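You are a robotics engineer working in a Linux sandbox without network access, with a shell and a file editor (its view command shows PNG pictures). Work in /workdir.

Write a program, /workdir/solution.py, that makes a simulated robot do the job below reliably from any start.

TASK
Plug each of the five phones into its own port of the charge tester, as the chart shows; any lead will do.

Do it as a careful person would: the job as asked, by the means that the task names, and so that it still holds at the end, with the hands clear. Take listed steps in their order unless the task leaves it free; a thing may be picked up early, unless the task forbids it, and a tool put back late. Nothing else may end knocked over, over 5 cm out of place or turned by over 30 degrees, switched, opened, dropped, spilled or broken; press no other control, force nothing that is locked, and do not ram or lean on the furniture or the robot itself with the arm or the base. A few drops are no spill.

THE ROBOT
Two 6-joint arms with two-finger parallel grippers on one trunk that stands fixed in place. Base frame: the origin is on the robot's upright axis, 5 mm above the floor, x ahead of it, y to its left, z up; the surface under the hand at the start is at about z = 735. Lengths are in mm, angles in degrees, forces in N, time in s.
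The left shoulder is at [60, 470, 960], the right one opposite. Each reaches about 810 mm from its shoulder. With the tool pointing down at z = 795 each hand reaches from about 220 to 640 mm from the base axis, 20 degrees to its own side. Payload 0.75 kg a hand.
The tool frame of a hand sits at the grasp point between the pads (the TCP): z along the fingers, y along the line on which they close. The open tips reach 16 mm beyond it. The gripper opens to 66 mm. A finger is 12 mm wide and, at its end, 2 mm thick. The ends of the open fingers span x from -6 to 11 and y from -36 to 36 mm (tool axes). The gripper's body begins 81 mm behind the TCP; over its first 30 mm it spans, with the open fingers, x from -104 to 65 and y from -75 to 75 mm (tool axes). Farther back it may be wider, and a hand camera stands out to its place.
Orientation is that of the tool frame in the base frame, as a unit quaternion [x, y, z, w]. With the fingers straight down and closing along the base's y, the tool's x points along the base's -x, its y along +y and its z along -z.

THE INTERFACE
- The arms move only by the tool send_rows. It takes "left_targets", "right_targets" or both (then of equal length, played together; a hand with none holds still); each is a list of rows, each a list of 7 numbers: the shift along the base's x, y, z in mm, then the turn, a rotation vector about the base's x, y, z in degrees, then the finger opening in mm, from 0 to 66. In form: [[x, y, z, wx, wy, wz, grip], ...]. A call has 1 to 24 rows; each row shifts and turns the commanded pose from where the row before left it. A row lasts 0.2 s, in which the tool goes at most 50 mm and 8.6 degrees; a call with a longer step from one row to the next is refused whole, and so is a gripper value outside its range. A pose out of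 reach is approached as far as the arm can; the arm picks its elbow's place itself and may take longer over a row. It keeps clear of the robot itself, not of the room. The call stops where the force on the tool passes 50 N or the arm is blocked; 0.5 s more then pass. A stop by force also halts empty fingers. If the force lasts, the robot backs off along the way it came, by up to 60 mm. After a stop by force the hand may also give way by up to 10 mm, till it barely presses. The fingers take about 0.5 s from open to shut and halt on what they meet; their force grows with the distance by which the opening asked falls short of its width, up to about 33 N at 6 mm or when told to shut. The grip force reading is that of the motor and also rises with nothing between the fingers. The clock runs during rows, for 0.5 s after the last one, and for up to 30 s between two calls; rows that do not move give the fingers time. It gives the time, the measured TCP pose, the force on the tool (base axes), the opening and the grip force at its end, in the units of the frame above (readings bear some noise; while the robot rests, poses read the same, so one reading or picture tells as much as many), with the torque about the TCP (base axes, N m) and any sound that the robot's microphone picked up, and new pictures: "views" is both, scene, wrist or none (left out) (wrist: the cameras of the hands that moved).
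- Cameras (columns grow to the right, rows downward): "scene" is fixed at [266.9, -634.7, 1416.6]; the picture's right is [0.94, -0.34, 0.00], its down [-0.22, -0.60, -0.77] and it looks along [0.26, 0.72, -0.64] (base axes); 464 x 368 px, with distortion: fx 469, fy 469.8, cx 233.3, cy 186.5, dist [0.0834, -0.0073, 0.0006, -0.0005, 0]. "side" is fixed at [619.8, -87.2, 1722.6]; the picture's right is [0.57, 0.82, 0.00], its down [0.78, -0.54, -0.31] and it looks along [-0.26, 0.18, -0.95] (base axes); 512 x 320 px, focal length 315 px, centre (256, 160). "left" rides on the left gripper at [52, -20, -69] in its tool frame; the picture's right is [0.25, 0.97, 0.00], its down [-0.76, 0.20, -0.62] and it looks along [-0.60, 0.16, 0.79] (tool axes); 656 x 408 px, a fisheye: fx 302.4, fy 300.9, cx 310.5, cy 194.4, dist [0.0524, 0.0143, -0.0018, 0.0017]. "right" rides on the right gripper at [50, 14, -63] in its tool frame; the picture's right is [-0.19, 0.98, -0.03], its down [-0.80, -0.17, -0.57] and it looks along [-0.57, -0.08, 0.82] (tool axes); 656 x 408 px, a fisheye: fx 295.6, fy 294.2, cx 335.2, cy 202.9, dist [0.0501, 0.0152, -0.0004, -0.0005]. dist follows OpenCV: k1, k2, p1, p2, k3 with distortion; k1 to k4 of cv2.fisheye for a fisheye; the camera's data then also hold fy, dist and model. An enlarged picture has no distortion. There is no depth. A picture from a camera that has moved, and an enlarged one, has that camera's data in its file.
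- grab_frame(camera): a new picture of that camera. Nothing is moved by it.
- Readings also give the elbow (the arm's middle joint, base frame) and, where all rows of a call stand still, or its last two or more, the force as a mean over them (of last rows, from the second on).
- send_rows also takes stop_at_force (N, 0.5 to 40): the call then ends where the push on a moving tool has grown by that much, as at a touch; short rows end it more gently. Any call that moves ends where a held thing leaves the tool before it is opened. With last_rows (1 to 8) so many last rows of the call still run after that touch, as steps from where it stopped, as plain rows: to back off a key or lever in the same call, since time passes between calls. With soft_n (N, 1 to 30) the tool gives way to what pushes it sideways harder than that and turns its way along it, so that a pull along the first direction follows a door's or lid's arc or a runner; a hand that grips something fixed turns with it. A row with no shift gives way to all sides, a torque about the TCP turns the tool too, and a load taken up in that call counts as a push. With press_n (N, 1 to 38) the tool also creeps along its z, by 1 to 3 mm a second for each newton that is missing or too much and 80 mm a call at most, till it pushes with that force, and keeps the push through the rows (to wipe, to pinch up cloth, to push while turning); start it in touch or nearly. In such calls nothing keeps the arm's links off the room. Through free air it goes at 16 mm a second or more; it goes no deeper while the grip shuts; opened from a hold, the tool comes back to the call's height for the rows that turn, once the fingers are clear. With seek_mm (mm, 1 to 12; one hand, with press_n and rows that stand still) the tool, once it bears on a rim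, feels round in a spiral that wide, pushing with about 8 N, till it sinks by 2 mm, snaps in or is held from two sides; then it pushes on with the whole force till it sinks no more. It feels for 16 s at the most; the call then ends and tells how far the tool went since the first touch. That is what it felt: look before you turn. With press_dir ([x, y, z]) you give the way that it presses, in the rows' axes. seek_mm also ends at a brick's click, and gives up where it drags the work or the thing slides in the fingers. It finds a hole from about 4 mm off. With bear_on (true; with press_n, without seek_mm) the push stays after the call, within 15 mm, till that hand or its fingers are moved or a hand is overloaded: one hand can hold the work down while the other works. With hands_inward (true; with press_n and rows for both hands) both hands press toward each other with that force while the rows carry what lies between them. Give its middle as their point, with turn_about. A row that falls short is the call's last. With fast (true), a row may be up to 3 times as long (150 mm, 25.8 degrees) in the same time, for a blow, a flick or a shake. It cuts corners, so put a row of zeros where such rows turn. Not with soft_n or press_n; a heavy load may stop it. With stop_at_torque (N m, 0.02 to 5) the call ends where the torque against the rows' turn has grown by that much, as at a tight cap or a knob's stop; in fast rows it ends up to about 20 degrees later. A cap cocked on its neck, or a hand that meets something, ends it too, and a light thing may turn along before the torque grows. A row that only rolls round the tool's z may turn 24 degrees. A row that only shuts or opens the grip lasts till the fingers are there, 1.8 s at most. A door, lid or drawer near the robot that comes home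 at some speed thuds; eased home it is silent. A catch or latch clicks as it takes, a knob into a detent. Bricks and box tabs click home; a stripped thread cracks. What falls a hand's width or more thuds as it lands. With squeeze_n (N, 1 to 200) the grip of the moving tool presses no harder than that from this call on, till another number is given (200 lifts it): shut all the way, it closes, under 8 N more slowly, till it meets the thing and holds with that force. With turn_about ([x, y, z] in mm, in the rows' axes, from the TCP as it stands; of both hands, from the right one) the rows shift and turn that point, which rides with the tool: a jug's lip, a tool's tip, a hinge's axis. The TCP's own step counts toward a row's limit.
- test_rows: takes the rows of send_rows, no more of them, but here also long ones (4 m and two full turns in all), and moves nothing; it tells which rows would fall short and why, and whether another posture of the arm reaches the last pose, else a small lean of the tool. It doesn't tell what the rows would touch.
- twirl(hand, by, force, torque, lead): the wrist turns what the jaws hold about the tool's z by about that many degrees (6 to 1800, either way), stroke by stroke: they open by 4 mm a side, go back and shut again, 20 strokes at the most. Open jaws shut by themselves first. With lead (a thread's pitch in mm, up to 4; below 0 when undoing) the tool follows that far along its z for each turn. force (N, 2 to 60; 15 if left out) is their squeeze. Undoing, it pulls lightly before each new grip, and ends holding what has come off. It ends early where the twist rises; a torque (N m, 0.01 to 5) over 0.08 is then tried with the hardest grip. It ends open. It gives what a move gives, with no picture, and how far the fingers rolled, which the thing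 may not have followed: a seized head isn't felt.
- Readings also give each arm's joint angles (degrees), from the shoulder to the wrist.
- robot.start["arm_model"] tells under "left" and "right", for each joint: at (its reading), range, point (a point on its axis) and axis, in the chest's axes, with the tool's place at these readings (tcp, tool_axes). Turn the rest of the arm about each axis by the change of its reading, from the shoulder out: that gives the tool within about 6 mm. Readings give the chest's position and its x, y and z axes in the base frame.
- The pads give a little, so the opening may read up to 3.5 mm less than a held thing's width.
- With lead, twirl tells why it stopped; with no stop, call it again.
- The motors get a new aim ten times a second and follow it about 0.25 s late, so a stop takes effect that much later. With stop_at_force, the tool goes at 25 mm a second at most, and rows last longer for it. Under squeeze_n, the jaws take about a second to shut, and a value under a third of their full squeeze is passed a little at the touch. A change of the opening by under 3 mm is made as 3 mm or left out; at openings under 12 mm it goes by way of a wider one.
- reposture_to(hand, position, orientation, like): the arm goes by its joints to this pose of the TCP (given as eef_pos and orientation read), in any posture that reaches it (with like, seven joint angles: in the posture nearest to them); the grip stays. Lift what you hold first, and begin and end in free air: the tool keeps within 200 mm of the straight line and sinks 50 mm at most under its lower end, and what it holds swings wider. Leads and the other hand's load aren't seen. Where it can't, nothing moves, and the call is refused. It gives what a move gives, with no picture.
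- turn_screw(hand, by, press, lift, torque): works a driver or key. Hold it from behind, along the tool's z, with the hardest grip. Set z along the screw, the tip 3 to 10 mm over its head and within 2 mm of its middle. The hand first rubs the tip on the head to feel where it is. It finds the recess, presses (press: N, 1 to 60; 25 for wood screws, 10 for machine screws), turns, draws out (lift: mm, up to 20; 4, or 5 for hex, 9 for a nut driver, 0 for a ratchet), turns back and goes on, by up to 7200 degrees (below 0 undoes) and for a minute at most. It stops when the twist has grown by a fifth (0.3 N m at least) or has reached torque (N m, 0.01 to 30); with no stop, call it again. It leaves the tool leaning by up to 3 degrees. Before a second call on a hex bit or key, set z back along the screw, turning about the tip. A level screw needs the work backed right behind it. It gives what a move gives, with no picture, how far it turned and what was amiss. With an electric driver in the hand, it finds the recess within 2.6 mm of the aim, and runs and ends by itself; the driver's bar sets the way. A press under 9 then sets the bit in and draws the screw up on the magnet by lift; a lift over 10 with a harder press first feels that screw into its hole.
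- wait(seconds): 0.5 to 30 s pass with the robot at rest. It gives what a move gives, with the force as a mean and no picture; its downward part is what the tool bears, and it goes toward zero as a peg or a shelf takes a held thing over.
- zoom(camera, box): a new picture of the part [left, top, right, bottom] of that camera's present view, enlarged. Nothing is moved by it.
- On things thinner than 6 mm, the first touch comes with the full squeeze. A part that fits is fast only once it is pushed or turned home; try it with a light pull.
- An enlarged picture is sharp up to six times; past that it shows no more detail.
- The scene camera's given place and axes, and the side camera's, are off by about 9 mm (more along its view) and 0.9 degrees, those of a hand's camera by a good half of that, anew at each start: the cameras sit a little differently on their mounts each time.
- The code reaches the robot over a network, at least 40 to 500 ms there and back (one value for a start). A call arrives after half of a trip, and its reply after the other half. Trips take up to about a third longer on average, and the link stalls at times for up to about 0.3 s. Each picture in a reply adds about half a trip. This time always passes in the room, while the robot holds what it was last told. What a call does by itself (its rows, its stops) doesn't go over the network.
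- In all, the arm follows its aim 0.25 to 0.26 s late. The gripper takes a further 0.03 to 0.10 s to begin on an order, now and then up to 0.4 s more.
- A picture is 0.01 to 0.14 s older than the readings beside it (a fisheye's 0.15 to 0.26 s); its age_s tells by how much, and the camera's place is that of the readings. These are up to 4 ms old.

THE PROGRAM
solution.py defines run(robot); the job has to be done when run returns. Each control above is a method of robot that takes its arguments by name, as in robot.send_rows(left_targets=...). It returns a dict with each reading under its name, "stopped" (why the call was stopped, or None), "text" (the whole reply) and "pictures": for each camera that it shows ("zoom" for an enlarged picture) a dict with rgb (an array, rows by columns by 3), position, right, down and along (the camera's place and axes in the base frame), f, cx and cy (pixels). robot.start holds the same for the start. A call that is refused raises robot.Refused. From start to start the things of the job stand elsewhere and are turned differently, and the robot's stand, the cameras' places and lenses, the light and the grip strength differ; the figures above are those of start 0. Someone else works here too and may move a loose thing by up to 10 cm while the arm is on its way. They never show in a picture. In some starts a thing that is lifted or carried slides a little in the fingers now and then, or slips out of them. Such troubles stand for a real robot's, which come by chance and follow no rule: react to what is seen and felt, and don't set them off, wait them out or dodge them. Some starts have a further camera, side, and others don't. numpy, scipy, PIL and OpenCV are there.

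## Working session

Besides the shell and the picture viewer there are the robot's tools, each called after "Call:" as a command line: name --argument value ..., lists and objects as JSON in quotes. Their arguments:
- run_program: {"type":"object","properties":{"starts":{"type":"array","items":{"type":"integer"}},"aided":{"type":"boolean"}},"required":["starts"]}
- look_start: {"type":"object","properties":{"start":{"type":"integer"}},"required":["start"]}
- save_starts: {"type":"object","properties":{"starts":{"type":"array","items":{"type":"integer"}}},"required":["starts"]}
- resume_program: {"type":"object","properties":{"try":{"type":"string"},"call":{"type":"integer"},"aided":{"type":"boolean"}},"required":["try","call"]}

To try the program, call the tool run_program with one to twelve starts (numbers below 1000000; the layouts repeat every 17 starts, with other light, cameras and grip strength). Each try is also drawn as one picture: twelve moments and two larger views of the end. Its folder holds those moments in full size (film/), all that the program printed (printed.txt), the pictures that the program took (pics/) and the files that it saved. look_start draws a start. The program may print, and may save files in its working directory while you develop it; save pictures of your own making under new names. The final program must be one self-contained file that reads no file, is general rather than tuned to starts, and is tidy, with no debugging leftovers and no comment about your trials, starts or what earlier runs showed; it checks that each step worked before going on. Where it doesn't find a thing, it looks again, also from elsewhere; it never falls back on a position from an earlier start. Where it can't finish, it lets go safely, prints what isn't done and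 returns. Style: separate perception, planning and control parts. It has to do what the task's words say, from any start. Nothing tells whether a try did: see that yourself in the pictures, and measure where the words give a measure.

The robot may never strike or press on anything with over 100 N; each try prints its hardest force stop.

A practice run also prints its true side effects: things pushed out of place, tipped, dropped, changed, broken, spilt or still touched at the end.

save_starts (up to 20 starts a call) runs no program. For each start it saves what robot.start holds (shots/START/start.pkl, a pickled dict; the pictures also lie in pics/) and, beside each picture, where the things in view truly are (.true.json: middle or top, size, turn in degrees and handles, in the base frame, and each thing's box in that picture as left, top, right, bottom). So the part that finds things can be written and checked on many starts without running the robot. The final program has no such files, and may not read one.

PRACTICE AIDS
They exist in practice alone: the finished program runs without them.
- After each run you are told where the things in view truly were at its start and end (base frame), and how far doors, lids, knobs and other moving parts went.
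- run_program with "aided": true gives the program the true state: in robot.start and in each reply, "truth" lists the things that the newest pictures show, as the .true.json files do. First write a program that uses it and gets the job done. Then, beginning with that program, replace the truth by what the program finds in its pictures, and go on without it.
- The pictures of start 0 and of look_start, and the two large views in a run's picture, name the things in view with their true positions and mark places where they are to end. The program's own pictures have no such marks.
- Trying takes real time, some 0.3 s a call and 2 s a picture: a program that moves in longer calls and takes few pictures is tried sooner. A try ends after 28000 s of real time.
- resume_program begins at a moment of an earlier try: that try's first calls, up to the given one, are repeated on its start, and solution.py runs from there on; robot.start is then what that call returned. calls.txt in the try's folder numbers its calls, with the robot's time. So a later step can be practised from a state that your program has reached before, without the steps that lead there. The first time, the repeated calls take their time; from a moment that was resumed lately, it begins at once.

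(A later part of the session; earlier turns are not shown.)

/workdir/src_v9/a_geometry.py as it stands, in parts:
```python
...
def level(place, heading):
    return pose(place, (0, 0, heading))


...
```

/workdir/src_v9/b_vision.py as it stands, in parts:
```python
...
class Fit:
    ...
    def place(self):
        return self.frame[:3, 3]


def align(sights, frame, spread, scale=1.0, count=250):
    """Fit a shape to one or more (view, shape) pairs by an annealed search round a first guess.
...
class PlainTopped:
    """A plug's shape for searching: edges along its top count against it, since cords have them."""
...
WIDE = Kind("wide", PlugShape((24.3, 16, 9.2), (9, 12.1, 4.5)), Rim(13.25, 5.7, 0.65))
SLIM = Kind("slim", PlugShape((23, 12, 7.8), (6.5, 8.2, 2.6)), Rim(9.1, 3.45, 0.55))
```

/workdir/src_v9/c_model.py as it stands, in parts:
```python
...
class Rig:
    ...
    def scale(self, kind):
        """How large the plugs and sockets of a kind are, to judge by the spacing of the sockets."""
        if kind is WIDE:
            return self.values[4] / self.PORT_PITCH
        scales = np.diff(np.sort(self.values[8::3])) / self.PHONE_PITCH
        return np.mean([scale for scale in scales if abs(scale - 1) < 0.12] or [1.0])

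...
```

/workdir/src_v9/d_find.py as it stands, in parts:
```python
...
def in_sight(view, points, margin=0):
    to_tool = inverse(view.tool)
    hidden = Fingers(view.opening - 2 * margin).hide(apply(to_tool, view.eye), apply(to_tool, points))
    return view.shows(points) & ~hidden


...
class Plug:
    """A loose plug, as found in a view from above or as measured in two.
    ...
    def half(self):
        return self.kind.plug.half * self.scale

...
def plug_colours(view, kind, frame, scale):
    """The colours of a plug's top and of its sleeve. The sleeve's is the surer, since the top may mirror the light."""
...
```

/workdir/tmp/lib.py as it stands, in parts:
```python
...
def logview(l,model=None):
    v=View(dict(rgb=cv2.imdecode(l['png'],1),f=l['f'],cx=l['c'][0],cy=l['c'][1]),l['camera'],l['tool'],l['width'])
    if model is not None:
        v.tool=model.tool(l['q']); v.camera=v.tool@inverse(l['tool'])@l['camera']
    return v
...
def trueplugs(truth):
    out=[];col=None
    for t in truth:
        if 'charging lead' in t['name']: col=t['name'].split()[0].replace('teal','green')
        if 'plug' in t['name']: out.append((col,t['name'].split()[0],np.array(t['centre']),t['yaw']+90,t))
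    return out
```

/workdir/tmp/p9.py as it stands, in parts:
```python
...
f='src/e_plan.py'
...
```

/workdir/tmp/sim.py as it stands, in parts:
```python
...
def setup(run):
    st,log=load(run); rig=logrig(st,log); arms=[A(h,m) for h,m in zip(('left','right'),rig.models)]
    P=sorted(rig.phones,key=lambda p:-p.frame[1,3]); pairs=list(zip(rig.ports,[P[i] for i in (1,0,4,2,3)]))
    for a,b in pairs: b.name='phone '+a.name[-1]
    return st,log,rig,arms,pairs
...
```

```bash
cd /workdir && cat tmp/lib.py; cat tmp/brief.sh; cat tmp/crop.py; cat tmp/why.py; cat dev/debug.py; ls runs/034_start191
```

```text
import pickle,sys,glob,time
sys.path.insert(0,'/workdir/tmp')
from mont import mont
import types
_src=''.join(open(f).read() for f in sorted(glob.glob('/workdir/%s/[a-y]_*.py'%__import__('os').environ.get('SRC','src'))))
if open('/workdir/tmp/sol.py').read()!=_src: open('/workdir/tmp/sol.py','w').write(_src)
from sol import *
import sol
np.set_printoptions(precision=2,suppress=True,linewidth=200)
def picview(pic):
    T=np.eye(4); T[:3,:3]=np.array([pic['right'],pic['down'],pic['along']]).T; T[:3,3]=pic['position']
    return View(pic,T,None,66)
def bgr(view,gamma=1): return np.ascontiguousarray((255*(view.rgb[:,:,::-1]/255)**gamma).astype(np.uint8))
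def draw(im,view,shape,frame,scale=1,col=(0,0,255),text=None):
    px=view.trace(shape,frame,scale)[1]
    for u,v in px: cv2.circle(im,(int(round(u*8)),int(round(v*8))),6,col,-1,cv2.LINE_AA,3)
    if text: cv2.putText(im,text,(int(px[:,0].max())+2,int(px[:,1].mean())),0,.45,col,1,cv2.LINE_AA)
def load(run):
    st,log=pickle.load(open(glob.glob('/workdir/runs/%s/log.pkl'%run)[0],'rb')); return st,log
def logview(l,model=None):
    v=View(dict(rgb=cv2.imdecode(l['png'],1),f=l['f'],cx=l['c'][0],cy=l['c'][1]),l['camera'],l['tool'],l['width'])
    if model is not None:
        v.tool=model.tool(l['q']); v.camera=v.tool@inverse(l['tool'])@l['camera']
    return v
class Fake:
    def __init__(s,st,log,h):
        s.name=h; s.side=1 if h=='left' else -1; s.chain=Chain(st['arm_model'][h],np.array([0,0,960.])); s.model=TrueArm(s.chain)
        s.L=[l for l in log if l['kind']=='view' and l['h']==h]; s.i=0; s.angles=s.L[0]['q']; s.mount=inverse(s.L[0]['tool'])@s.L[0]['camera']; s.width=66
    tool=property(lambda s:s.model.tool(s.angles))
    def move(s,*a,**k): pass
    park=grip=move
    def look(s,place,half):
        l=s.L[s.i]; s.i+=1; s.angles=l['q']; s.width=l['width']; v=logview(l); v.tool=s.tool; v.camera=s.tool@s.mount; v.l=l; return v
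def resid(rig): return np.array([ (lambda T,a:T[:3,:3]@a.T@a@(apply(inverse(T),s.frame[:3,3])-e))(m.tool(q),unit(a)) for m,q,s,e,a in rig.sightings])
def logrig(st,log):
    r=[l for l in log if l['kind']=='rig'][0]; M=[TrueArm(Chain(st['arm_model'][h],np.array([0,0,960.]))) for h in ('left','right')]
    for m,e in zip(M,r['errors']): m.errors=e
    rig=Rig(M,np.array([0,1,0.]),np.zeros(3)); [rig.add_phone(0) for _ in range(5)]; rig.values=r['values']; rig.lay_out(); return rig
def trueplugs(truth):
    out=[];col=None
    for t in truth:
        if 'charging lead' in t['name']: col=t['name'].split()[0].replace('teal','green')
        if 'plug' in t['name']: out.append((col,t['name'].split()[0],np.array(t['centre']),t['yaw']+90,t))
    return out
#!/bin/bash
for r in "$@"; do echo "== $r"; grep -h -E "^STEP|anew|RESULT|Pressing|Error|Trouble|heard|^calls" /workdir/runs/$r/printed.txt | sed -E 's/STEP //; s/(Trying|Looking) anew, since( the)?/ !/; s/ lean / l/; s/ cost / $/; s/ \[16. 16.\]//; s/body@-3/b/; s/the commanded pose is now.*//; s/arm was stopped in row//; s/Pressing the plug in/ P/; s/c[0-9]+ v/v/; s/the phone for port/ph/; s/^(RESULT.*sweeps [0-9]+).*/\1/; s/ (wide|slim) 0\./-\1./; s/-wide/-w/; s/-slim/-s/; s/ -> REST/>/; s/ -> phone />ph/; s/ -> port />p/' | cut -c1-${W:-100}; done
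# crop.py RUN colour kind firstview n [size] [stride]: crops of look_down views round a true plug
from why import *
run,col,kind,first,n=sys.argv[1:6]; S=int(sys.argv[6]) if len(sys.argv)>6 else 260; stride=int(sys.argv[7]) if len(sys.argv)>7 else 1
st,log,rig,arms,pairs=setup(run); ims=[]; p=None; k=0
for l in log:
    if l['kind']=='view' and l['truth']:
        for c,kk,q,yaw,t in trueplugs(l['truth']):
            if (c,kk)==(col,kind): p=q; y=yaw
        if l['tag']=='look_down' and l['index']>=int(first) and p is not None and np.linalg.norm(l['place'][:2]-p[:2])<95 and len(ims)<int(n):
            k+=1
            if (k-1)%stride: continue
            v=logview(l); u,w=v.project(p); c=cv2.resize(cv2.getRectSubPix(bgr(v,0.8),(S,S),(float(u),float(w))),(250,250))
            cv2.putText(c,'%d (%d,%d,%d) z%d'%(l['index'],*apply(inverse(rig.frame),p)[:2],wrap(y-heading_of(rig.frame)),p[2]-rig.table),(3,15),0,.45,(0,0,255),1); ims.append(c)
while len(ims)%5: ims.append(ims[0]*0)
cv2.imwrite('m.png',np.vstack([np.hstack(ims[i:i+5]) for i in range(0,len(ims),5)]))
from steps import *
def planner_at(run,n):
    st,log,rig,arms,pairs=setup(run); l=[l for l in log if l['kind']=='step' and l['n']==n][0]
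    b=benchof(l,rig); pl=Planner(arms,rig,b,pairs)
    for s in rig.sockets:
        if s.lead: pl.bind(s.lead,s)
    return pl,b,rig,l
if __name__=='__main__':
  for n in sys.argv[2:]:
    pl,b,rig,l=planner_at(sys.argv[1],int(n)); w=pl.wishes(); c=Crossings(w,rig,np.array([pl.cover(p.flat) for p in w])); print('step',n)
    for p,s in w.items():
        d=pl.plugging(p,s); print(' ',str(p),s.name,desc(d,rig) if d else None,'hind %.1f'%c.hindrances[c.plugs.index(p)])
  print({s.name:[a.name[0]+str(l) for a,l in v] for s,v in pl.servers.items()}, rig.values[:4])


# ---- debugging layer
import pickle, time, traceback, sys
np.set_printoptions(precision=2, suppress=True, linewidth=220)
LOG = []
def nview(): return sum(l['kind'] == 'view' for l in LOG)
def truth_near(p):
    T=[t for t in SPY.truth or [] if 'plug' in t['name']]
    if not T: return ''
    t=min(T,key=lambda t:np.linalg.norm(np.array(t['centre'])-p)); return t['name'][:4],t['centre'],t['yaw']+90,t['tilt']
def hook(owner, name):
    def deco(f):
        if owner is None:
            old = globals()[name]; globals()[name] = lambda *a, **k: f(old, *a, **k)
        else:
            old = getattr(owner, name); setattr(owner, name, lambda *a, **k: f(old, *a, **k))
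    return deco
@hook(Arm, 'send')
def _(old, self, rows, **k):
    try: return old(self, rows, **k)
    finally: LOG.append(dict(kind='send', h=self.name, q=self.angles.copy(), aim=self.aim, width=self.width, F=SPY.last[self.name + '_contact_force'], M=SPY.last[self.name + '_wrist_torque'], ins=SPY.ins is not None, call=SPY.calls))
@hook(Arm, 'look')
def _(old, self, place, half):
    v = old(self, place, half); v.index = nview()
    LOG.append(dict(kind='view', h=self.name, q=self.angles.copy(), png=cv2.imencode('.jpg', v.rgb.astype(np.uint8), [cv2.IMWRITE_JPEG_QUALITY, 97, cv2.IMWRITE_JPEG_SAMPLING_FACTOR, cv2.IMWRITE_JPEG_SAMPLING_FACTOR_444])[1], f=v.focal, c=v.centre,
                    camera=v.camera, tool=v.tool, width=self.width, tag=sys._getframe(2).f_code.co_name, truth=SPY.truth, place=np.array(place), index=v.index, call=SPY.calls))
    return v
def logfit(what, v, plug, frame, **k): LOG.append(dict(kind='fit', what=what, view=v.index, k=plug.kind.name, col=plug.colour, frame=frame.copy(), scale=plug.scale, **k))
def rel(a, b): return difference(inverse(a) @ b, np.eye(4))
@hook(None, 'find_plugs')
def _(old, v, *a):
    P = old(v, *a)
    for p in P: logfit('top', v, p, p.frame, text='%s %.2f' % (p.colour[:3], p.merit), merit=p.merit)
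    print('  top', v.index, ' '.join('%s-%s%s:%.2f' % (p.colour[:3], p.kind.name[0], '!' * int(p.frame[2, 2] < 0.95), p.merit) for p in P)); return P
@hook(None, 'fit_plug')
def _(old, views, plug, frame, spread):
    fit = old(views, plug, frame, spread); SPY.fits.append(fit)
    return fit
@hook(None, 'find_lying_plug')
def _(old, views, plug, spread):
    SPY.fits = []; f = old(views, plug, spread); q = max(f.quality for f in SPY.fits)
    logfit('lying', views[-1], plug, plug.frame if f is None else f, text='%.2f' % q, q=q, prior=plug.frame); print('   lying', views[-1].index, 'q %.2f/%d' % (q, len(SPY.fits)), None if f is None else rel(plug.frame, f))
    return f
@hook(None, 'find_held_plug')
def _(old, v, plug, hold):
    SPY.fits = []; h = old(v, plug, hold); q = max(f.quality for f in SPY.fits)
    logfit('held', v, plug, v.tool @ (hold if h is None else h), prior=v.tool @ hold, text='%.2f' % q, q=q)
    print('   held', v.index, 'q %.2f/%d' % (q, len(SPY.fits)), None if h is None else rel(hold, h), truth_near(v.tool[:3, 3])); return h
@hook(None, 'find_seated_plug')
def _(old, v, socket, scale):
    seat = old(v, socket, scale); back = pose((-socket.kind.plug.half[0] * scale, 0, 0)); home = socket.frame @ back
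    logfit('seated', v, Plug(socket.kind, str(socket.lead), home, scale), socket.frame @ seat @ back if seat is not None else home, home=home, socket=socket.frame)
    print('   seat', v.index, socket.name, None if seat is None else difference(seat, np.eye(4)), is_home(seat, socket.presses)); return seat
@hook(None, 'find_stray_plug')
def _(old, views, socket, scale):
    SPY.fits = []; seat = old(views, socket, scale); f = max(SPY.fits, key=lambda f: f.quality)
    for v in views: logfit('stray', v, Plug(socket.kind, str(socket.lead), f.frame, scale), f.frame, socket=socket.frame)
    print('   stray', views[0].index, 'q %.2f' % f.quality, None if seat is None else difference(seat, np.eye(4))); return seat
@hook(Grasp, 'land')
def _(old, g, parting):
    if parting: print('   PARTING')
    try: old(g, parting)
    finally: print('   landed %.1f' % (apply(g.arm.tool, CORNER)[2] - g.rig.table), 'miss', (inverse(g.plug.frame)[:3, :3] @ (apply(g.arm.tool, CORNER) - apply(g.pinch.landing, CORNER)))[:2], 'plug z %.1f' % (g.plug.place[2] - g.plug.half[2] - g.rig.table))
@hook(Grasp, 'close')
def _(old, g, **k):
    try: old(g, **k)
    finally: print('   width', g.arm.width, 'excess %.2f' % (g.arm.width + PAD_GIVE - g.pinch.width))
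@hook(Insertion, 'locate')
def _(old, s, v, *a):
    m = s.mouth.copy(); r = old(s, v, *a); print('   mouth', v.index, r, rel(m, s.mouth)[:3]); return r
@hook(Insertion, 'touch')
def _(old, s):
    SPY.ins = s; SPY.trail = []; t = old(s); print('   touch aim', (inverse(s.mouth) @ t @ s.tip)[1:3, 3], ' '.join(SPY.trail)); SPY.trail = []; return t
@hook(Insertion, 'press')
def _(old, s, *a):
    SPY.ins = s; SPY.trail = []; r = None
    try: r = old(s, *a); return r
    finally: print('   press', r, ' '.join(SPY.trail)); SPY.ins = None
@hook(Glide, 'advance')
def _(old, g, *a, **k):
    old(g, *a, **k)
    if SPY.ins: SPY.trail.append(('%dN' % k['force'] if k.get('force') else '') + '(%.1f %.1f %.1f)' % tuple(SPY.ins.offset) + '*' * ('snap' in SPY.last['text']))
@hook(Job, 'carry_out')
def _(old, job, s):
    p = s.pinch; SPY.ins = None
    R = lambda F: '(%d,%d,%d)' % (*apply(inverse(job.rig.frame), F[:3, 3])[:2], wrap(heading_of(F) - heading_of(job.rig.frame)))
    print('STEP', job.steps, 'c%d v%d' % (SPY.calls, nview()), str(p.plug)[:-5], '%.2f' % p.plug.merit + '!' * int(p.plug.frame[2, 2] < 0.95), R(p.plug.frame), s.arm.name[0], '%s@%d' % (p.part, p.spot[0, 3]), 'lean', p.lean, p.gaps.round(), 'cost %.1f' % s.cost, '->',
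          s.socket.name.replace('the phone for port', 'phone') + (' SKEW%d' % p.skew if p.skew else '') if s.rest is None else 'REST' + R(s.rest))
    b = job.bench
    LOG.append(dict(kind='step', n=job.steps, marks=b.marks.astype(np.float32), hanging={job.rig.sockets.index(k): v for k, v in b.hanging.items()}, leads=[k.lead for k in job.rig.sockets],
                    plugs=[dict(k=q.kind.name, colour=q.colour, frame=q.frame, scale=q.scale, merit=q.merit, cord=q.cord, marks=q.marks.astype(np.float32)) for q in b.loose_plugs()],
                    arrow=[(p.plug.flat @ p.spot)[:3, 3], s.socket.frame[:3, 3] if s.goal is None else apply(s.goal, CORNER)], moves=dict(job.planner.moves)))
    old(job, s)
class Spy:
    def __init__(s, robot): s.robot = robot; s.start = robot.start; s.Refused = robot.Refused; s.truth = robot.start.get('truth'); s.last = robot.start; s.calls = 0; s.ins = None; s.fits = []
    def __getattr__(s, name):
        def call(**k):
            r = getattr(s.robot, name)(**k); s.calls += 1
            if r.get('truth'): s.truth = r['truth']
            if 'left_eef_pos' in r: s.last = r
            extra = [l for l in r['text'].split('\n') if name not in ('zoom', 'grab_frame') and not l.startswith(('t:', 'left_', 'right_', 'chest', 'stops so')) and 'joints allow' not in l and (l != 'heard: snap' or s.ins is None or r['stopped'])]
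            if extra: print('   [call %d]' % s.calls, extra)
            return r
        return call
def run(robot):
    global SPY
    SPY = Spy(robot); t = time.time()
    try: body(SPY)
    except Exception: traceback.print_exc(file=sys.stdout)
    finally: pickle.dump(({k: v for k, v in robot.start.items() if k != 'pictures'}, LOG), open('log.pkl', 'wb'))
    print('calls', SPY.calls, 'real %.0f cpu %.0f sim %.0f' % (time.time() - t, time.process_time(), SPY.last['t']))
    print(' ' * 3000)
calls.txt
film
film.png
log.pkl
pics
printed.txt
solution.py
```

```bash
cd /workdir && cat src/b_vision.py src/c_model.py
```

```text
# ======================================================================================================================
# Perception: pictures, and fitting the outlines of known shapes to them
# ======================================================================================================================

def sample(image, pixels):
    flat = pixels.reshape(-1, pixels.shape[-2], 2).astype(np.float32)
    values = cv2.remap(image, flat, None, cv2.INTER_LINEAR)
    return values.reshape(pixels.shape[:-1] + image.shape[2:])


class View:
    """An undistorted picture, with the pose of its camera and the pose and opening of the hand that carries it."""

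    def __init__(self, picture, camera, tool, opening):
        self.rgb = picture["rgb"].astype(np.float32)
        self.size = np.array(self.rgb.shape[1::-1])
        self.focal, self.centre = picture["f"], np.array([picture["cx"], picture["cy"]])
        self.camera, self.tool, self.opening = camera, tool, opening
        self._edges = {}

    @property
    def eye(self):
        return self.camera[:3, 3]

    def project(self, points):
        seen = (points - self.eye) @ self.camera[:3, :3]
        return seen[..., :2] / np.maximum(seen[..., 2:], 1e-3) * self.focal + self.centre

    def shows(self, points, margin=2):
        pixels = self.project(points)
        return ((pixels > margin) & (pixels < self.size - 1 - margin)).all(-1)

    def on_level(self, pixels, height):
        flat = (np.asarray(pixels, float) - self.centre) / self.focal
        rays = np.concatenate([flat, np.ones_like(flat[..., :1])], -1) @ self.camera[:3, :3].T
        return self.eye + rays * (height - self.eye[2]) / np.minimum(rays[..., 2:], -0.05)

    def colours(self, points):
        return sample(self.rgb, self.project(points))

    def edges(self, blur):
        """The direction of the edge at each pixel, as a vector at twice its angle that is about 1 long on any edge
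        which stands out from the grain, whatever its contrast."""
        if not self._edges:
            smooth = cv2.GaussianBlur(self.rgb, (0, 0), 1.2)
            dx, dy = (cv2.Scharr(smooth, -1, *order) / 32 for order in ((1, 0), (0, 1)))
            xx, yy, xy = (dx * dx).sum(2), (dy * dy).sum(2), (dx * dy).sum(2)
            energy = xx + yy
            floor = 8 * np.median(energy) + 1 + 0.5 * cv2.dilate(energy, np.ones((5, 5), np.uint8))
            self._edges[0] = np.dstack([xx - yy, 2 * xy]) * (1.5 / (energy + floor))[..., None].astype(np.float32)
        if blur not in self._edges:
            self._edges[blur] = cv2.GaussianBlur(self._edges[0], (0, 0), blur)
        return self._edges[blur]

    def trace(self, shape, frame, scale=1.0):
        """The points of a shape's outline that are in sight, with their pixels, normals and weights."""
        points, tangents, weights = shape.outline(apply(inverse(frame), self.eye) / scale)
        pixels = self.project(apply(frame, points * scale))
        along = self.project(apply(frame, (points + 0.01 * tangents) * scale)) - pixels
        weights = weights * np.linalg.norm(along, axis=1)
        return points, pixels, unit(along)[:, ::-1] * (1, -1), weights / weights.clip(0).sum()


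def doubled(normals):
    return np.c_[normals[:, 0] ** 2 - normals[:, 1] ** 2, 2 * normals[:, 0] * normals[:, 1]]


def strokes(lines, spacing):
    """Points along (start, end, weight) lines, with the piece of line and the weight that each stands for."""
    starts, ends, weights = (np.array(part, float) for part in zip(*lines))
    counts = np.maximum(1, np.round(np.linalg.norm(ends - starts, axis=1) / spacing)).astype(int)
    line = np.repeat(np.arange(len(counts)), counts)
    pieces = ((ends - starts) / counts[:, None])[line]
    rank = np.arange(len(line)) - np.repeat(np.cumsum(counts) - counts, counts)
    return starts[line] + pieces * (rank[:, None] + 0.5), pieces, weights[line]


@dataclass
class Fit:
    frame: np.ndarray
    scale: float
    quality: float

    @property
    def place(self):
        return self.frame[:3, 3]


def align(sights, frame, spread, scale=1.0, count=250):
    """Fit a shape to one or more (view, shape) pairs by an annealed search round a first guess.

    spread tells how far the guess may be off: three shifts and three turns in its own axes, and its relative size.
    """
    spread = np.array(spread, float)
    free = np.diag(spread)[spread > 0]
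    chance = np.random.default_rng(0)

    def placed(guess):
        change = guess @ free
        return frame @ pose(change[:3], change[3:6]), scale * (1 + change[6])

    def pixels_of(view, points, guesses):
        changes = guesses @ free
        turned = points @ rotation(changes[:, 3:6]).transpose(0, 2, 1) * scale * (1 + changes[:, 6, None, None])
        return view.project(apply(frame, turned + changes[:, None, :3]))

    def scores(traces, guesses, blur):
        return np.mean([np.tensordot(sample(view.edges(blur), pixels_of(view, points, guesses)),
                                     doubled(normals) * weights[:, None], 2)
                        for view, (points, _, normals, weights) in traces], 0)

    best, step = np.zeros((1, len(free))), None
    while step is None or step > 0.15:
        traces = [(view, view.trace(shape, *placed(best[0]))) for view, shape in sights]
        metric = 0
        for view, (points, pixels, normals, weights) in traces:
            rates = ((pixels_of(view, points, best[0] + 1e-3 * np.eye(len(free))) - pixels) * normals).sum(2) * 1e3
            metric = metric + (rates * weights.clip(0)) @ rates.T / len(traces)
        if step is None:
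            step = max(np.sqrt(np.trace(metric)) / 4, 1.5)
            guesses = chance.normal(size=(5 * count, len(free)))
        else:
            scatter = np.linalg.inv(metric * len(free) / step ** 2 + 4 * np.eye(len(free)))
            guesses = best[chance.integers(len(best), size=count)]
            guesses = guesses + chance.normal(size=guesses.shape) @ np.linalg.cholesky(scatter).T
            step *= 0.72
        guesses = np.vstack([best, guesses])
        blur = 2 ** int(np.clip(np.round(np.log2(step)), 0, 3))
        merit = scores(traces, guesses, blur) * np.hypot(1, blur / 1.5) - 0.004 * (guesses ** 2).sum(1)
        best = guesses[np.argsort(-merit)[:25 if step > 1.5 else 8]]
    return Fit(*placed(best[0]), scores(traces, best[:1], 1)[0])


def scan(view, shape, height, headings, scale=1.0, tiles=3, most=12, tilt=LEVEL):
    """Rough poses of a shape at a known height and tilt, wherever the picture resembles it; the best come first."""
    reach = 48
    edges = cv2.copyMakeBorder(view.edges(2)[::2, ::2], *[reach] * 4, cv2.BORDER_CONSTANT)
    rows, columns = (np.linspace(0, n - 2 * reach, tiles + 1).astype(int) for n in edges.shape[:2])
    scores = np.zeros((len(headings), rows[-1], columns[-1]), np.float32)
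    for (top, bottom), (left, right) in itertools.product(zip(rows, rows[1:]), zip(columns, columns[1:])):
        middle = np.array([left + right, top + bottom])
        for index, heading in enumerate(headings):
            _, pixels, normals, weights = view.trace(shape, level(view.on_level(middle, height), heading) @ tilt, scale)
            cells = np.clip(np.round((pixels - middle) / 2).astype(int), -reach, reach) + reach
            (u, v), (width, depth) = cells.min(0), np.ptp(cells, axis=0)
            pattern = np.zeros((depth + 1, width + 1, 2), np.float32)
            np.add.at(pattern, (cells[:, 1] - v, cells[:, 0] - u), doubled(normals) * weights[:, None])
            window = edges[top + v:bottom + v + depth, left + u:right + u + width]
            scores[index, top:bottom, left:right] = cv2.matchTemplate(window, pattern, cv2.TM_CCORR)
    peaks = (scores == maximum_filter(scores, (9, 7, 7), mode=("wrap", "nearest", "nearest"))) & (scores > 0.12)
    spots = np.argwhere(peaks)[np.argsort(-scores[peaks])[:most]]
    return [level(view.on_level((2 * u, 2 * v), height), headings[index]) @ tilt for index, v, u in spots]


# ======================================================================================================================
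# Perception: the shapes of fingers, sockets and plugs
# ======================================================================================================================

class Fingers:
    """The ends of both fingers in the tool's frame, at a given opening."""
    RIM = np.array([[13.75, 15.05, -14], [7.85, 1.8, 16], [8, 0, 16], [-2.1, 0, 16], [-12.6, 2.9, -14]])
    SOLID = Solid(np.vstack([RIM, [[-2.1, 1.8, 16], [-12.6, 15.05, -14], [14, 2.9, -14]]]))

    def __init__(self, opening):
        self.offset = np.array([0, opening / 2, 0])

    def outline(self, eye):
        rims = [(self.RIM + self.offset) * (1, side, 1) for side in (1, -1)]
        return strokes([(a, b, 1) for rim in rims for a, b in zip(rim, rim[1:])], 1.5)

    def hide(self, eye, points):
        return np.any([self.SOLID.hides(eye * flip - self.offset, points * flip - self.offset)
                       for flip in ((1, 1, 1), (1, -1, 1))], 0)


class Rim:
    """The frame round a socket's mouth."""

    def __init__(self, width, height, border):
        lines = []
        for extra in (0, border):
            corners = np.array([[0, 1, 1], [0, -1, 1], [0, -1, -1], [0, 1, -1]]) * (0, width / 2 + extra,
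                                                                                    height / 2 + extra)
            lines += [(a, b, 1 + (a[1] == b[1])) for a, b in zip(corners, np.roll(corners, 1, 0))]
        self.lines = strokes(lines, 1.2)

    def outline(self, eye):
        return self.lines


class PlugShape:
    """A rounded body about the origin, with a tapered metal nose ahead of it and a sleeve and the cord behind."""
    ROUNDING, TAPER, SLEEVE, COLLAR, NECK, CORD = 1.65, 1.55, 8.0, 3.2, 2.4, 1.8

    def __init__(self, body, nose):
        self.half, self.nose = np.array(body) / 2, np.array(nose) * (1, 0.5, 0.5)
        self.reach = self.half[0] + self.nose[0]
        self.core = Solid(grid((1, -1), (1, -1), (1, -1)) * (self.half - 0.5))
        ring = np.array([[0, np.cos(a), np.sin(a)] for a in np.arange(6) * np.pi / 3])
        self.sleeve = Solid(np.vstack([ring * 3.4 - (self.half[0], 0, 0), ring * 2.2 - (self.half[0] + 14, 0, 0)]))
        self.parts = [Solid(grid((1, -1), (1, -1), (1, -1)) * self.half),
                      Solid(grid((0, self.reach), (1, -1), (1, -1)) * (1, *self.nose[1:])),
                      Solid(np.vstack([ring * 3.6 - (self.half[0], 0, 0), ring * 2.6 - (self.half[0] + 22, 0, 0)]))]

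    def height(self, tilt):
        """How high the middle is above the table that the plug rests on."""
        return max(np.abs(tilt[2, :3]) @ corner for corner in (self.half, (self.reach, *self.nose[1:])))

    def body_lines(self, eye):
        lines, axes = [], np.eye(3)
        for i, j, k in ((0, 1, 2), (1, 2, 0), (2, 0, 1)):
            for one, other in itertools.product((axes[j], -axes[j]), (axes[k], -axes[k])):
                middle = (one + other) * (self.half - self.ROUNDING)
                a, b = (eye - middle) @ one, (eye - middle) @ other
                if max(a, b) > 0:
                    crease = min(a, b) > 0
                    bulge = one + other if crease else one * abs(b) + other * abs(a)
                    middle = middle + self.ROUNDING * bulge / np.sqrt(bulge @ bulge)
                    span = axes[i] * (self.half[i] - self.ROUNDING)
                    lines.append((middle - span, middle + span, 0.3 if crease else 1))
        return lines

    def nose_lines(self, eye):
        front, (_, y, z), end = self.half[0], self.nose, self.reach - self.TAPER
        left, right = (z if abs(eye[1]) < y or side * eye[1] < 0 else -z for side in (1, -1))
        return [((front, y, left), (end, y, left), 0.6), ((front, -y, right), (end, -y, right), 0.6),
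                ((end, y, z), (end, -y, z), 0.6)]

    def tail_lines(self, eye):
        back, neck = np.array([-self.half[0], 0, 0]), np.array([-self.half[0] - self.SLEEVE, 0, 0])
        up, aside = unit(np.array([[0, eye[1], eye[2]], [0, eye[2], -eye[1]]]))
        lines = []
        for out in (aside, -aside):
            lines += [(back + out * self.COLLAR, neck + out * self.NECK, 1),
                      (neck + out * self.CORD, neck + out * self.CORD - (4, 0, 0), 0.4)]
        arc = [neck + self.NECK * (aside * np.cos(a) + up * np.sin(a)) for a in np.linspace(0, np.pi, 6)]
        return lines + [(a, b, 0.7) for a, b in zip(arc, arc[1:])]

    def outline(self, eye):
        body, rest = strokes(self.body_lines(eye), 1.5), strokes(self.nose_lines(eye) + self.tail_lines(eye), 1.5)
        seen = ~np.r_[self.sleeve.hides(eye, body[0]), self.core.hides(eye, rest[0])]
        return tuple(np.concatenate(parts)[seen] for parts in zip(body, rest))


class PlainTopped:
    """A plug's shape for searching: edges along its top count against it, since cords have them."""

    def __init__(self, shape):
        x, y, z = shape.half
        self.shape = shape
        lines = [((3 - x, across, z), (x - 3, across, z), -0.7) for across in np.linspace(3 - y, y - 3, 3)]
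        self.top = strokes(lines, 3)

    def outline(self, eye):
        points, tangents, weights = self.shape.outline(eye)
        weights = weights * (1 + (np.abs(tangents[:, 0]) < 1e-6))
        return tuple(np.concatenate(parts) for parts in zip((points, tangents, weights), self.top))


@dataclass(eq=False)
class Kind:
    """A kind of plug and the socket that takes it, at their nominal size."""
    name: str
    plug: PlugShape
    rim: Rim


WIDE = Kind("wide", PlugShape((24.3, 16, 9.2), (9, 12.1, 4.5)), Rim(13.25, 5.7, 0.65))
SLIM = Kind("slim", PlugShape((23, 12, 7.8), (6.5, 8.2, 2.6)), Rim(9.1, 3.45, 0.55))


# ======================================================================================================================
# Perception: where the arms truly are
# ======================================================================================================================

class TrueArm:
    """An arm whose links are off from the motors' angles, by a fixed amount and by yielding to their weight."""
    SPREAD = np.array([0.8, 0.6, 0.8, 2.5, 1.2, 3.5] + [0.06, 0.12, 0.8, 0.8] + [0.7] * 3 + [0.3] * 3)
    LEAST_ELBOW, LEAST_BEND, MOST_ROLL = 20, 7, 132
    ROOM = np.array([7, 1.2, 8, 7, 7, 7])
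    NEAREST_TO_TRUNK = (262, 0, 810)

    def __init__(self, chain):
        self.chain, self.errors = chain, np.zeros(len(self.SPREAD))
        self.low, self.high = (chain.limits + (2.3, -2.3)).T
        self.low[2:5], self.high[3] = (self.LEAST_ELBOW, -self.MOST_ROLL, self.LEAST_BEND), self.MOST_ROLL
        self.wrist = apply(inverse(chain.tool), chain.points[4])
        self.stretch = self.span(chain.forward(self.low))

    def span(self, tool):
        """The distance from the shoulder to the wrist."""
        return np.linalg.norm(tool[..., :3, :3] @ self.wrist + tool[..., :3, 3] - self.chain.points[1], axis=-1)

    def effects(self, angles):
        """The turn of each link for a unit of each error of the joints."""
        return np.c_[np.eye(6), np.diag(self.chain.weight(angles))[:, 1:5]]

    def offsets(self, angles):
        return self.effects(angles) @ self.errors[:-6]

    @property
    def fingers(self):
        return pose(self.errors[-6:-3], self.errors[-3:])

    def tool(self, angles):
        return self.chain.forward(angles + self.offsets(angles)) @ self.fingers

    def sensitivity(self, angles, spot):
        """The shift of a spot in the tool's frame for a unit of each error."""
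        links = angles + self.offsets(angles)
        axes = self.chain.forward(links)[:3, :3]
        return np.c_[self.chain.jacobian(links, spot)[:3] @ self.effects(angles), axes,
                     axes @ np.radians(np.cross(np.eye(3), spot)).T]

    def solve(self, target, near, room=0.0):
        """The motor angles for a true pose, or None where that is out of reach or the wrist nearly straight."""
        links = self.chain.solve(target @ inverse(self.fingers), near)
        if links is None:
            return None
        angles = links - self.offsets(links - self.offsets(links))
        return angles if self.room(angles) > room else None

    def room(self, angles):
        """How far the joints are from the ends of their ways, and the hand from the trunk, where 1 is ample."""
        ahead = (apply(self.chain.forward(angles), (0, 0, -60)) - self.NEAREST_TO_TRUNK) @ (1, 0, 0.45)
        return min(ahead / 10, *(np.minimum(angles - self.low, self.high - angles) / self.ROOM))

    def reaches(self, *targets, room=1.0):
        """Whether the arm, coming from above, gets to each of some poses."""
        if max(map(self.span, targets)) > self.stretch:
            return False
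        angles = self.chain.zero
        for target in targets:
            angles = self.line(angles, target, 200)[-1]
            if angles is None or self.room(angles) < room:
                return False
        return True

    def line(self, angles, target, step, righting=0.0):
        """Motor angles along a straight line to a true pose, with None where it is out of reach.

        Half way along, the tool gives up a share of its lean, which keeps the wrist from straightening.
        """
        start, line = self.tool(angles), []
        change = difference(target, start)
        count = int(max(np.linalg.norm(change[:3]), 4.5 * np.linalg.norm(change[3:])) / step) + 1
        for part in np.arange(1, count + 1) / count:
            between = pose(turn=change[3:] * part) @ start
            lean = np.degrees(np.cross((0, 0, -1), between[:3, 2]))
            between = pose(turn=-lean * righting * 4 * part * (1 - part)) @ between
            between[:3, 3] = start[:3, 3] + change[:3] * part
            line.append(self.solve(between, angles))
            angles = angles if line[-1] is None else line[-1]
        return line

    def path(self, angles, targets, step):
        """Motor angles along straight lines through true poses, or None."""
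        path = [angles]
        for target in targets:
            best = []
            for righting in (0, 0.4, 0.8):
                line = self.line(path[-1], target, step, righting)
                if line[-1] is not None:
                    best = max(best, [angles for angles in line if angles is not None], key=len)
                if len(best) == len(line):
                    break
            if not best:
                return None
            path += best
        return path[1:]


@dataclass(eq=False)
class Socket:
    kind: Kind
    name: str
    frame: np.ndarray = None
    lead: str = None
    home: bool = False
    presses: int = 0
    skew: float = 0
    slide: float = 0

    def entry(self, side):
        """How a plug stands in the mouth: straight, unless the arm on that side only reaches it a little askew."""
        return pose(turn=-side * self.skew * np.array([1, 0, 1]))


class Rig:
    """The row of ports and phones. Every sighting of a socket refines the row and the models of both arms."""
    PORT_PITCH, PORT_HEIGHT, PHONE_PITCH = 32, 42, 82

    def __init__(self, models, first, last):
        self.models, self.sightings = models, []
        self.ports = [Socket(WIDE, f"port {number}") for number in range(1, 6)]
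        self.phones = []
        heading = np.degrees(np.arctan2(last[0] - first[0], first[1] - last[1]))
        self.guess = np.r_[(first + last) / 2, heading, self.PORT_PITCH, 0, 0]
        self.spread = np.array([100, 100, 15, 30, 3, 8, 4.0])
        self.values = self.guess.copy()
        self.lay_out()

    @property
    def sockets(self):
        return self.ports + self.phones

    @property
    def frame(self):
        return level(self.values[:3], self.values[3])

    @property
    def table(self):
        return self.values[2] - self.PORT_HEIGHT * self.scale(WIDE)

    def scale(self, kind):
        """How large the plugs and sockets of a kind are, to judge by the spacing of the sockets."""
        if kind is WIDE:
            return self.values[4] / self.PORT_PITCH
        scales = np.diff(np.sort(self.values[8::3])) / self.PHONE_PITCH
        return np.mean([scale for scale in scales if abs(scale - 1) < 0.12] or [1.0])

    @property
    def span(self):
        return self.values[8::3].min() - 50, self.values[8::3].max() + 50

    def holds(self, colour, kind=None):
        """Whether an end of a lead, or its end of one kind, is plugged in."""
        return any(socket.lead == colour and kind in (None, socket.kind) for socket in self.sockets)

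    def front(self, across, part=0.0):
        """How far the tester's or the racks' front lies behind the ports at a part of its height, and that height."""
        tester, overhang = np.abs(across) < 2.75 * self.values[4], 10 * (part < 0.6)
        return np.where(tester, 0, self.values[5] - 1 + overhang), part * np.where(tester, 72 * self.scale(WIDE), 48)

    def covers(self, places, margin=0):
        """Whether places on the table lie under the tester or a rack."""
        behind, across, _ = np.moveaxis(apply(inverse(self.frame), places), -1, 0)
        return (behind > self.front(across)[0] - margin) & (across > self.span[0]) & (across < self.span[1])

    def places(self, values):
        """The values are the middle port's place, the row's heading, the ports' pitch, how far the phones lie
        behind and above the ports, and each phone's own offset."""
        ports = np.outer(2 - np.arange(5), (0, values[4], 0))
        phones = values[7:].reshape(-1, 3) + (values[5], 0, values[6])
        return apply(level(values[:3], values[3]), np.vstack([ports, phones]))

    def lay_out(self):
        for socket, place in zip(self.sockets, self.places(self.values)):
            socket.frame = level(place, self.values[3])

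    def add_phone(self, across):
        self.phones.append(Socket(SLIM, "phone"))
        self.guess, self.values = np.r_[self.guess, 0, across, 0], np.r_[self.values, 0, across, 0]
        self.spread = np.r_[self.spread, 1, 30, 0.2]
        self.lay_out()
        return self.phones[-1]

    def note(self, arm, view, socket, place):
        """Keep the line of sight to a socket, in the frame of the tool."""
        eye, spot = apply(inverse(view.tool), [view.eye, place])
        across = np.linalg.svd([spot - eye])[2][1:]
        doubt = 0.15 + 0.001 * np.linalg.norm(spot - eye)
        self.sightings.append((arm.model, arm.angles, socket, eye, across / doubt))

    def adjust(self):
        size = len(TrueArm.SPREAD)
        spread = np.r_[np.tile(TrueArm.SPREAD, len(self.models)), self.spread]
        for _ in range(3):
            places = self.places(self.values)
            nudged = self.values + 0.01 * np.eye(len(self.values))
            rates = np.array([self.places(values) - places for values in nudged]) / 0.01
            rows = [np.diag(1 / spread)]
            misses = [np.concatenate([model.errors for model in self.models] + [self.values - self.guess]) / spread]
            for model, angles, socket, eye, across in self.sightings:
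                index, first, tool = self.sockets.index(socket), size * self.models.index(model), model.tool(angles)
                spot = apply(inverse(tool), places[index])
                row = np.zeros((3, len(spread)))
                row[:, first:first + size] = -model.sensitivity(angles, spot)
                row[:, -len(self.values):] = rates[:, index].T
                miss = across @ (spot - eye)
                trust = (1 + miss @ miss / 4) ** -0.25
                rows.append(trust * across @ tool[:3, :3].T @ row)
                misses.append(trust * miss)
            step = -np.linalg.lstsq(np.vstack(rows), np.concatenate(misses), rcond=None)[0]
            for model, part in zip(self.models, step[:-len(self.values)].reshape(-1, size)):
                model.errors = model.errors + part
            self.values = self.values + step[-len(self.values):]
        self.lay_out()
```

```bash
cd /workdir && W=110 tmp/brief.sh 034_start191; cd tmp && python3 crop.py 034_start191 black wide 30 10 300 2
```

```text
== 034_start191
0 v42 purple-s.60 (-84,-204,7) r b l28 $0.2>ph3
1 v48 black-s.49 (-66,13,24) l body@0 l28 [16.  5.] $4.8>ph4
 ! a finger did not get down beside the black slim plug.
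2 v52 black-s.56 (-66,13,23) l cord@-35 l12 [16. 13.] $6.6>(-102,19,32)
3 v54 black-s.55 (-107,21,29) l b l22 $3.7>ph4
4 v67 purple-w.69 (-58,-130,9) r cord@-36 l12 $6.5>(-74,-167,-3)
5 v69 green-s.67 (-54,-71,-26) r b l28 $2.6>ph5
6 v75 green-w.50 (-14,-50,-58) l cord@-83 l12 $4.8>(-53,-68,-60)
7 v77 white-s.58 (-35,197,5) l body@-7 l22 [16.  6.] $5.3>ph2
8 v84 green-w.61 (-54,-52,-46) r cord@-36 l0 $8.9>(-73,-48,-49)
9 v85 green-w.62 (-85,-50,-64) l cord@-36 l0 $10.5>(-117,-31,-68)
10 v86 green-w.65 (-126,-13,-62) r b l10 $2.4>p5
11 v92 purple-w.69 (-83,-179,6) r cord@-36 l0 $7.0>(-102,-181,7)
12 v93 purple-w.70 (-110,-177,11) r cord@-36 l25 $8.9>(-128,-181,14)
13 v95 blue-s.59 (-98,153,63) l body@-7 l22 [ 4. 16.] $9.7>(-64,164,49)
14 v106 blue-w.70 (-123,147,8) l cord@-36 l0 $6.9>(-188,136,19)
15 v115 white-w.62 (-32,194,-30) l b l22 $3.3>p2
16 v120 blue-s.64 (-66,163,50) l body@0 l28 [ 2. 16.] $4.5>ph1
17 v126 blue-w.61 (-216,218,80) l b l28 $2.1>p1
18 v131 purple-w.64 (-133,-167,24) r cord@-36 l38 $11.1>(-136,-187,20)
19 v132 purple-w.65 (-140,-181,31) r cord@-36 l12 $14.1>(-140,-201,27)
20 v133 purple-w.65 (-143,-195,37) r cord@-36 l0 $16.5>(-122,-231,23)
21 v134 purple-w.62 (-121,-231,37) r b l34 [-10. -10.] $18.4>p3 SKEW-15
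22 v167 black-w.29! (-111,61,21) l b l22 [16.  5.] $18.0>(-134,128,56)
 ! black wide plug is not where it seemed to be.
23 v178 black-w.29! (-112,43,9) l body@0 l34 [16.  7.] $19.1>(-64,20,19)
 ! black wide plug is not where it seemed to be.
24 v183 black-w.21! (-109,61,30) l b l28 [16.  5.] $6.5>p4
 ! black wide plug is not where it seemed to be.
RESULT empty ['port 4'] steps 25 sweeps 12
calls 799 real 4194 cpu 1427 sim 2759
```

View /workdir/tmp/m.png

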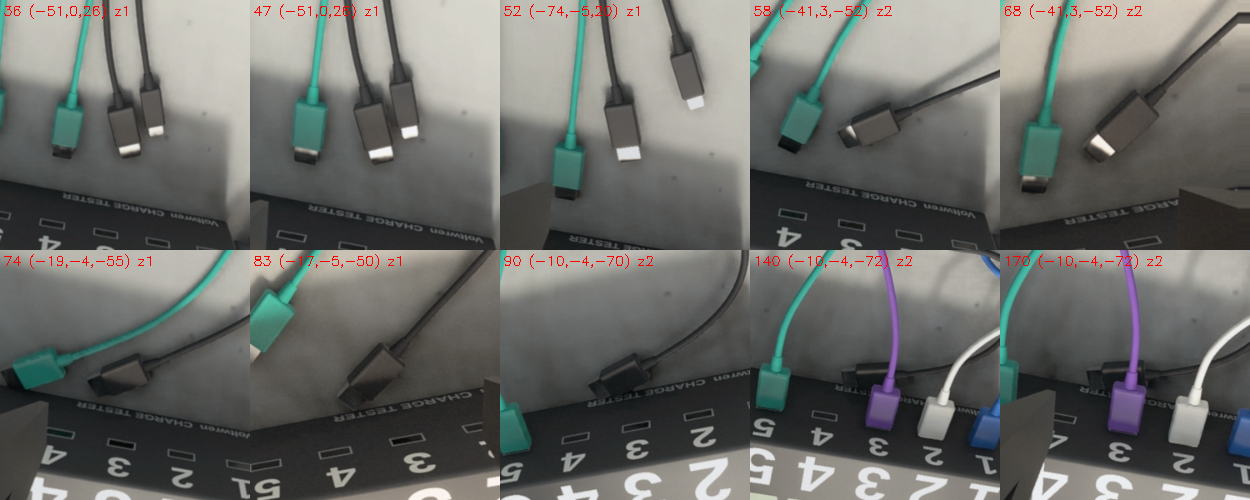

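```bash
cd /workdir && grep -E "^  top|^STEP" runs/034_start191/printed.txt | sed -n 1,75p | cut -c1-120 | grep -E "bla-w|STEP" | sed -E 's/^(STEP [0-9]+ c[0-9]+ v[0-9]+ \w+ \w+).*/\1/; s/^  top ([0-9]+).*(bla-w!?:[0-9.]+).*/   \1 \2/' | paste -sd' ' | fold -w 200; cat tmp/steps.py; cat tmp/t80.py
```

```text
   36 bla-w:0.35    37 bla-w:0.42    40 bla-w:0.50 STEP 0 c110 v42 purple slim    47 bla-w:0.34 STEP 1 c142 v48 black slim    50 bla-w:0.35 STEP 2 c157 v52 black slim    52 bla-w:0.59    53 bla-w:0.56
 STEP 3 c170 v54 black slim    61 bla-w!:0.33    62 bla-w!:0.32 STEP 4 c219 v67 purple wide    68 bla-w!:0.31 STEP 5 c232 v69 green slim    74 bla-w!:0.30 STEP 6 c263 v75 green wide    75 bla-w!:0.31 
STEP 7 c281 v77 white slim    82 bla-w!:0.34    83 bla-w!:0.33 STEP 8 c314 v84 green wide STEP 9 c325 v85 green wide    85 bla-w:0.38 STEP 10 c341 v86 green wide STEP 11 c376 v92 purple wide STEP 12 c
387 v93 purple wide    94 bla-w!:0.30 STEP 13 c402 v95 blue slim    97 bla-w!:0.30    102 bla-w!:0.28    105 bla-w!:0.31 STEP 14 c437 v106 blue wide    106 bla-w!:0.29    107 bla-w!:0.31    110 bla-w!
:0.29    112 bla-w!:0.30 STEP 15 c468 v115 white wide    119 bla-w!:0.29 STEP 16 c496 v120 blue slim
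# steps.py RUN cols k [step numbers] -> bench maps
from sim import *
def benchof(l,rig):
    b=Bench(rig); b.marks=l['marks'].astype(float); b.hanging={rig.sockets[i]:c for i,c in l['hanging'].items()}
    for s,c in zip(rig.sockets,l['leads']): s.lead=c
    b.candidates=[Plug(WIDE if p['k']=='wide' else SLIM,p['colour'],p['frame'],p['scale'],rig.table,p['merit'],None,False,p['cord'],p['marks'].astype(float)) for p in l['plugs']]; return b
if __name__=='__main__':
    st,log,rig,arms,pairs=setup(sys.argv[1]); sel=list(map(int,sys.argv[4:])); k=float(sys.argv[3]); ims=[]
    for l in log:
        if l['kind']=='step' and (not sel or l['n'] in sel):
            im=picture(benchof(l,rig),None,k); P=apply(inverse(rig.frame),np.array(l['arrow'])); px=(np.c_[400-P[:,1],20-P[:,0]]*k).astype(int).tolist()
            cv2.arrowedLine(im,tuple(px[0]),tuple(px[1]),(0,0,255),1); cv2.putText(im,str(l['n']),(3,im.shape[0]-5),0,.6,(0,0,255),2); ims.append(im)
    tile(ims,int(sys.argv[2]))
from why import *
run=sys.argv[1]
for n in sys.argv[2:]:
    pl,b,rig,l=planner_at(run,int(n)); t=time.time(); s=pl.next_step(); print(run[-3:],n,str(s.pinch.plug),desc(s,rig),'%.0fs'%(time.time()-t),flush=True)
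```

```bash
cd /workdir/tmp && cat > t90.py <<'E'
from why import *
run,col,kind=sys.argv[1:4]; first,last=map(int,sys.argv[4:6])
st,log,rig,arms,pairs=setup(run); K=WIDE if kind=='wide' else SLIM
for l in log:
    if l['kind']=='view' and l['truth'] and l['tag']=='look_down' and first<=l['index']<=last:
        for c,kk,q,yaw,t in trueplugs(l['truth']):
            if (c,kk)==(col,kind) and np.linalg.norm(l['place'][:2]-q[:2])<110:
                v=logview(l)
                g=level((*q[:2],rig.table+K.plug.half[2]*rig.scale(K)),yaw)
                if not in_sight(v,Plug(K,'',g,1).corners).all(): continue
                fit=align([(v,PlainTopped(K.plug))],g,[4,4,0,0,0,5,0.015],rig.scale(K),count=300)
                fit2=align([(v,PlainTopped(K.plug))],g,[4,4,0,15,8,5,0.015],rig.scale(K),count=300)
                fit3=align([(v,K.plug)],g,[4,4,0,0,0,5,0.015],rig.scale(K),count=300)
                found=[(round(f['merit'],2),f['col'][:3],f['k']) for f in log if f['kind']=='fit' and f['what']=='top' and f['view']==l['index'] and np.linalg.norm(f['frame'][:2,3]-fit.place[:2])<10]
                print(l['index'],'tilt',t['tilt'],'z %.1f'%(q[2]-rig.table),'q %.2f free %.2f bare %.2f'%(fit.quality,fit2.quality,fit3.quality),plug_colours(v,K,fit.frame,fit.scale),found)
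E
python3 t90.py 034_start191 black wide 30 112
```

```text
36 tilt 90 z 1.5 q 0.43 free 0.44 bare 0.46 ['white', 'black'] [(np.float64(0.35), 'bla', 'wide'), (np.float64(0.34), 'bla', 'slim')]
37 tilt 90 z 1.5 q 0.38 free 0.38 bare 0.42 ['black', 'black'] [(np.float64(0.44), 'bla', 'slim'), (np.float64(0.42), 'bla', 'wide')]
40 tilt 90 z 1.5 q 0.46 free 0.48 bare 0.48 ['black', 'black'] [(np.float64(0.5), 'bla', 'wide')]
47 tilt 90 z 1.5 q 0.42 free 0.44 bare 0.43 ['white', 'black'] [(np.float64(0.36), 'bla', 'slim'), (np.float64(0.34), 'bla', 'wide')]
50 tilt 90 z 1.5 q 0.43 free 0.44 bare 0.45 ['white', 'black'] [(np.float64(0.35), 'bla', 'slim'), (np.float64(0.35), 'bla', 'wide')]
52 tilt 90 z 1.5 q 0.56 free 0.56 bare 0.58 ['black', 'black'] [(np.float64(0.59), 'bla', 'wide')]
53 tilt 90 z 1.5 q 0.52 free 0.54 bare 0.57 ['black', 'black'] [(np.float64(0.56), 'bla', 'wide')]
58 tilt 87 z 2.5 q 0.34 free 0.38 bare 0.43 ['white', 'black'] []
65 tilt 87 z 2.5 q 0.31 free 0.38 bare 0.39 ['white', 'black'] []
68 tilt 87 z 2.5 q 0.44 free 0.45 bare 0.49 ['white', 'black'] [(np.float64(0.35), 'bla', 'wide')]
73 tilt 90 z 1.5 q 0.27 free 0.29 bare 0.39 ['white', 'black'] []
74 tilt 90 z 1.5 q 0.29 free 0.29 bare 0.41 ['white', 'black'] []
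75 tilt 90 z 1.5 q 0.33 free 0.34 bare 0.43 ['white', 'black'] [(np.float64(0.31), 'bla', 'wide')]
83 tilt 90 z 1.5 q 0.31 free 0.32 bare 0.41 ['white', 'black'] []
84 tilt 90 z 1.5 q 0.28 free 0.29 bare 0.41 ['black', 'black'] []
85 tilt 90 z 1.5 q 0.34 free 0.36 bare 0.46 ['black', 'black'] [(np.float64(0.38), 'bla', 'wide')]
90 tilt 84 z 2.5 q 0.26 free 0.32 bare 0.37 ['black', 'black'] []
101 tilt 85 z 2.5 q 0.26 free 0.33 bare 0.36 ['black', 'black'] []
```

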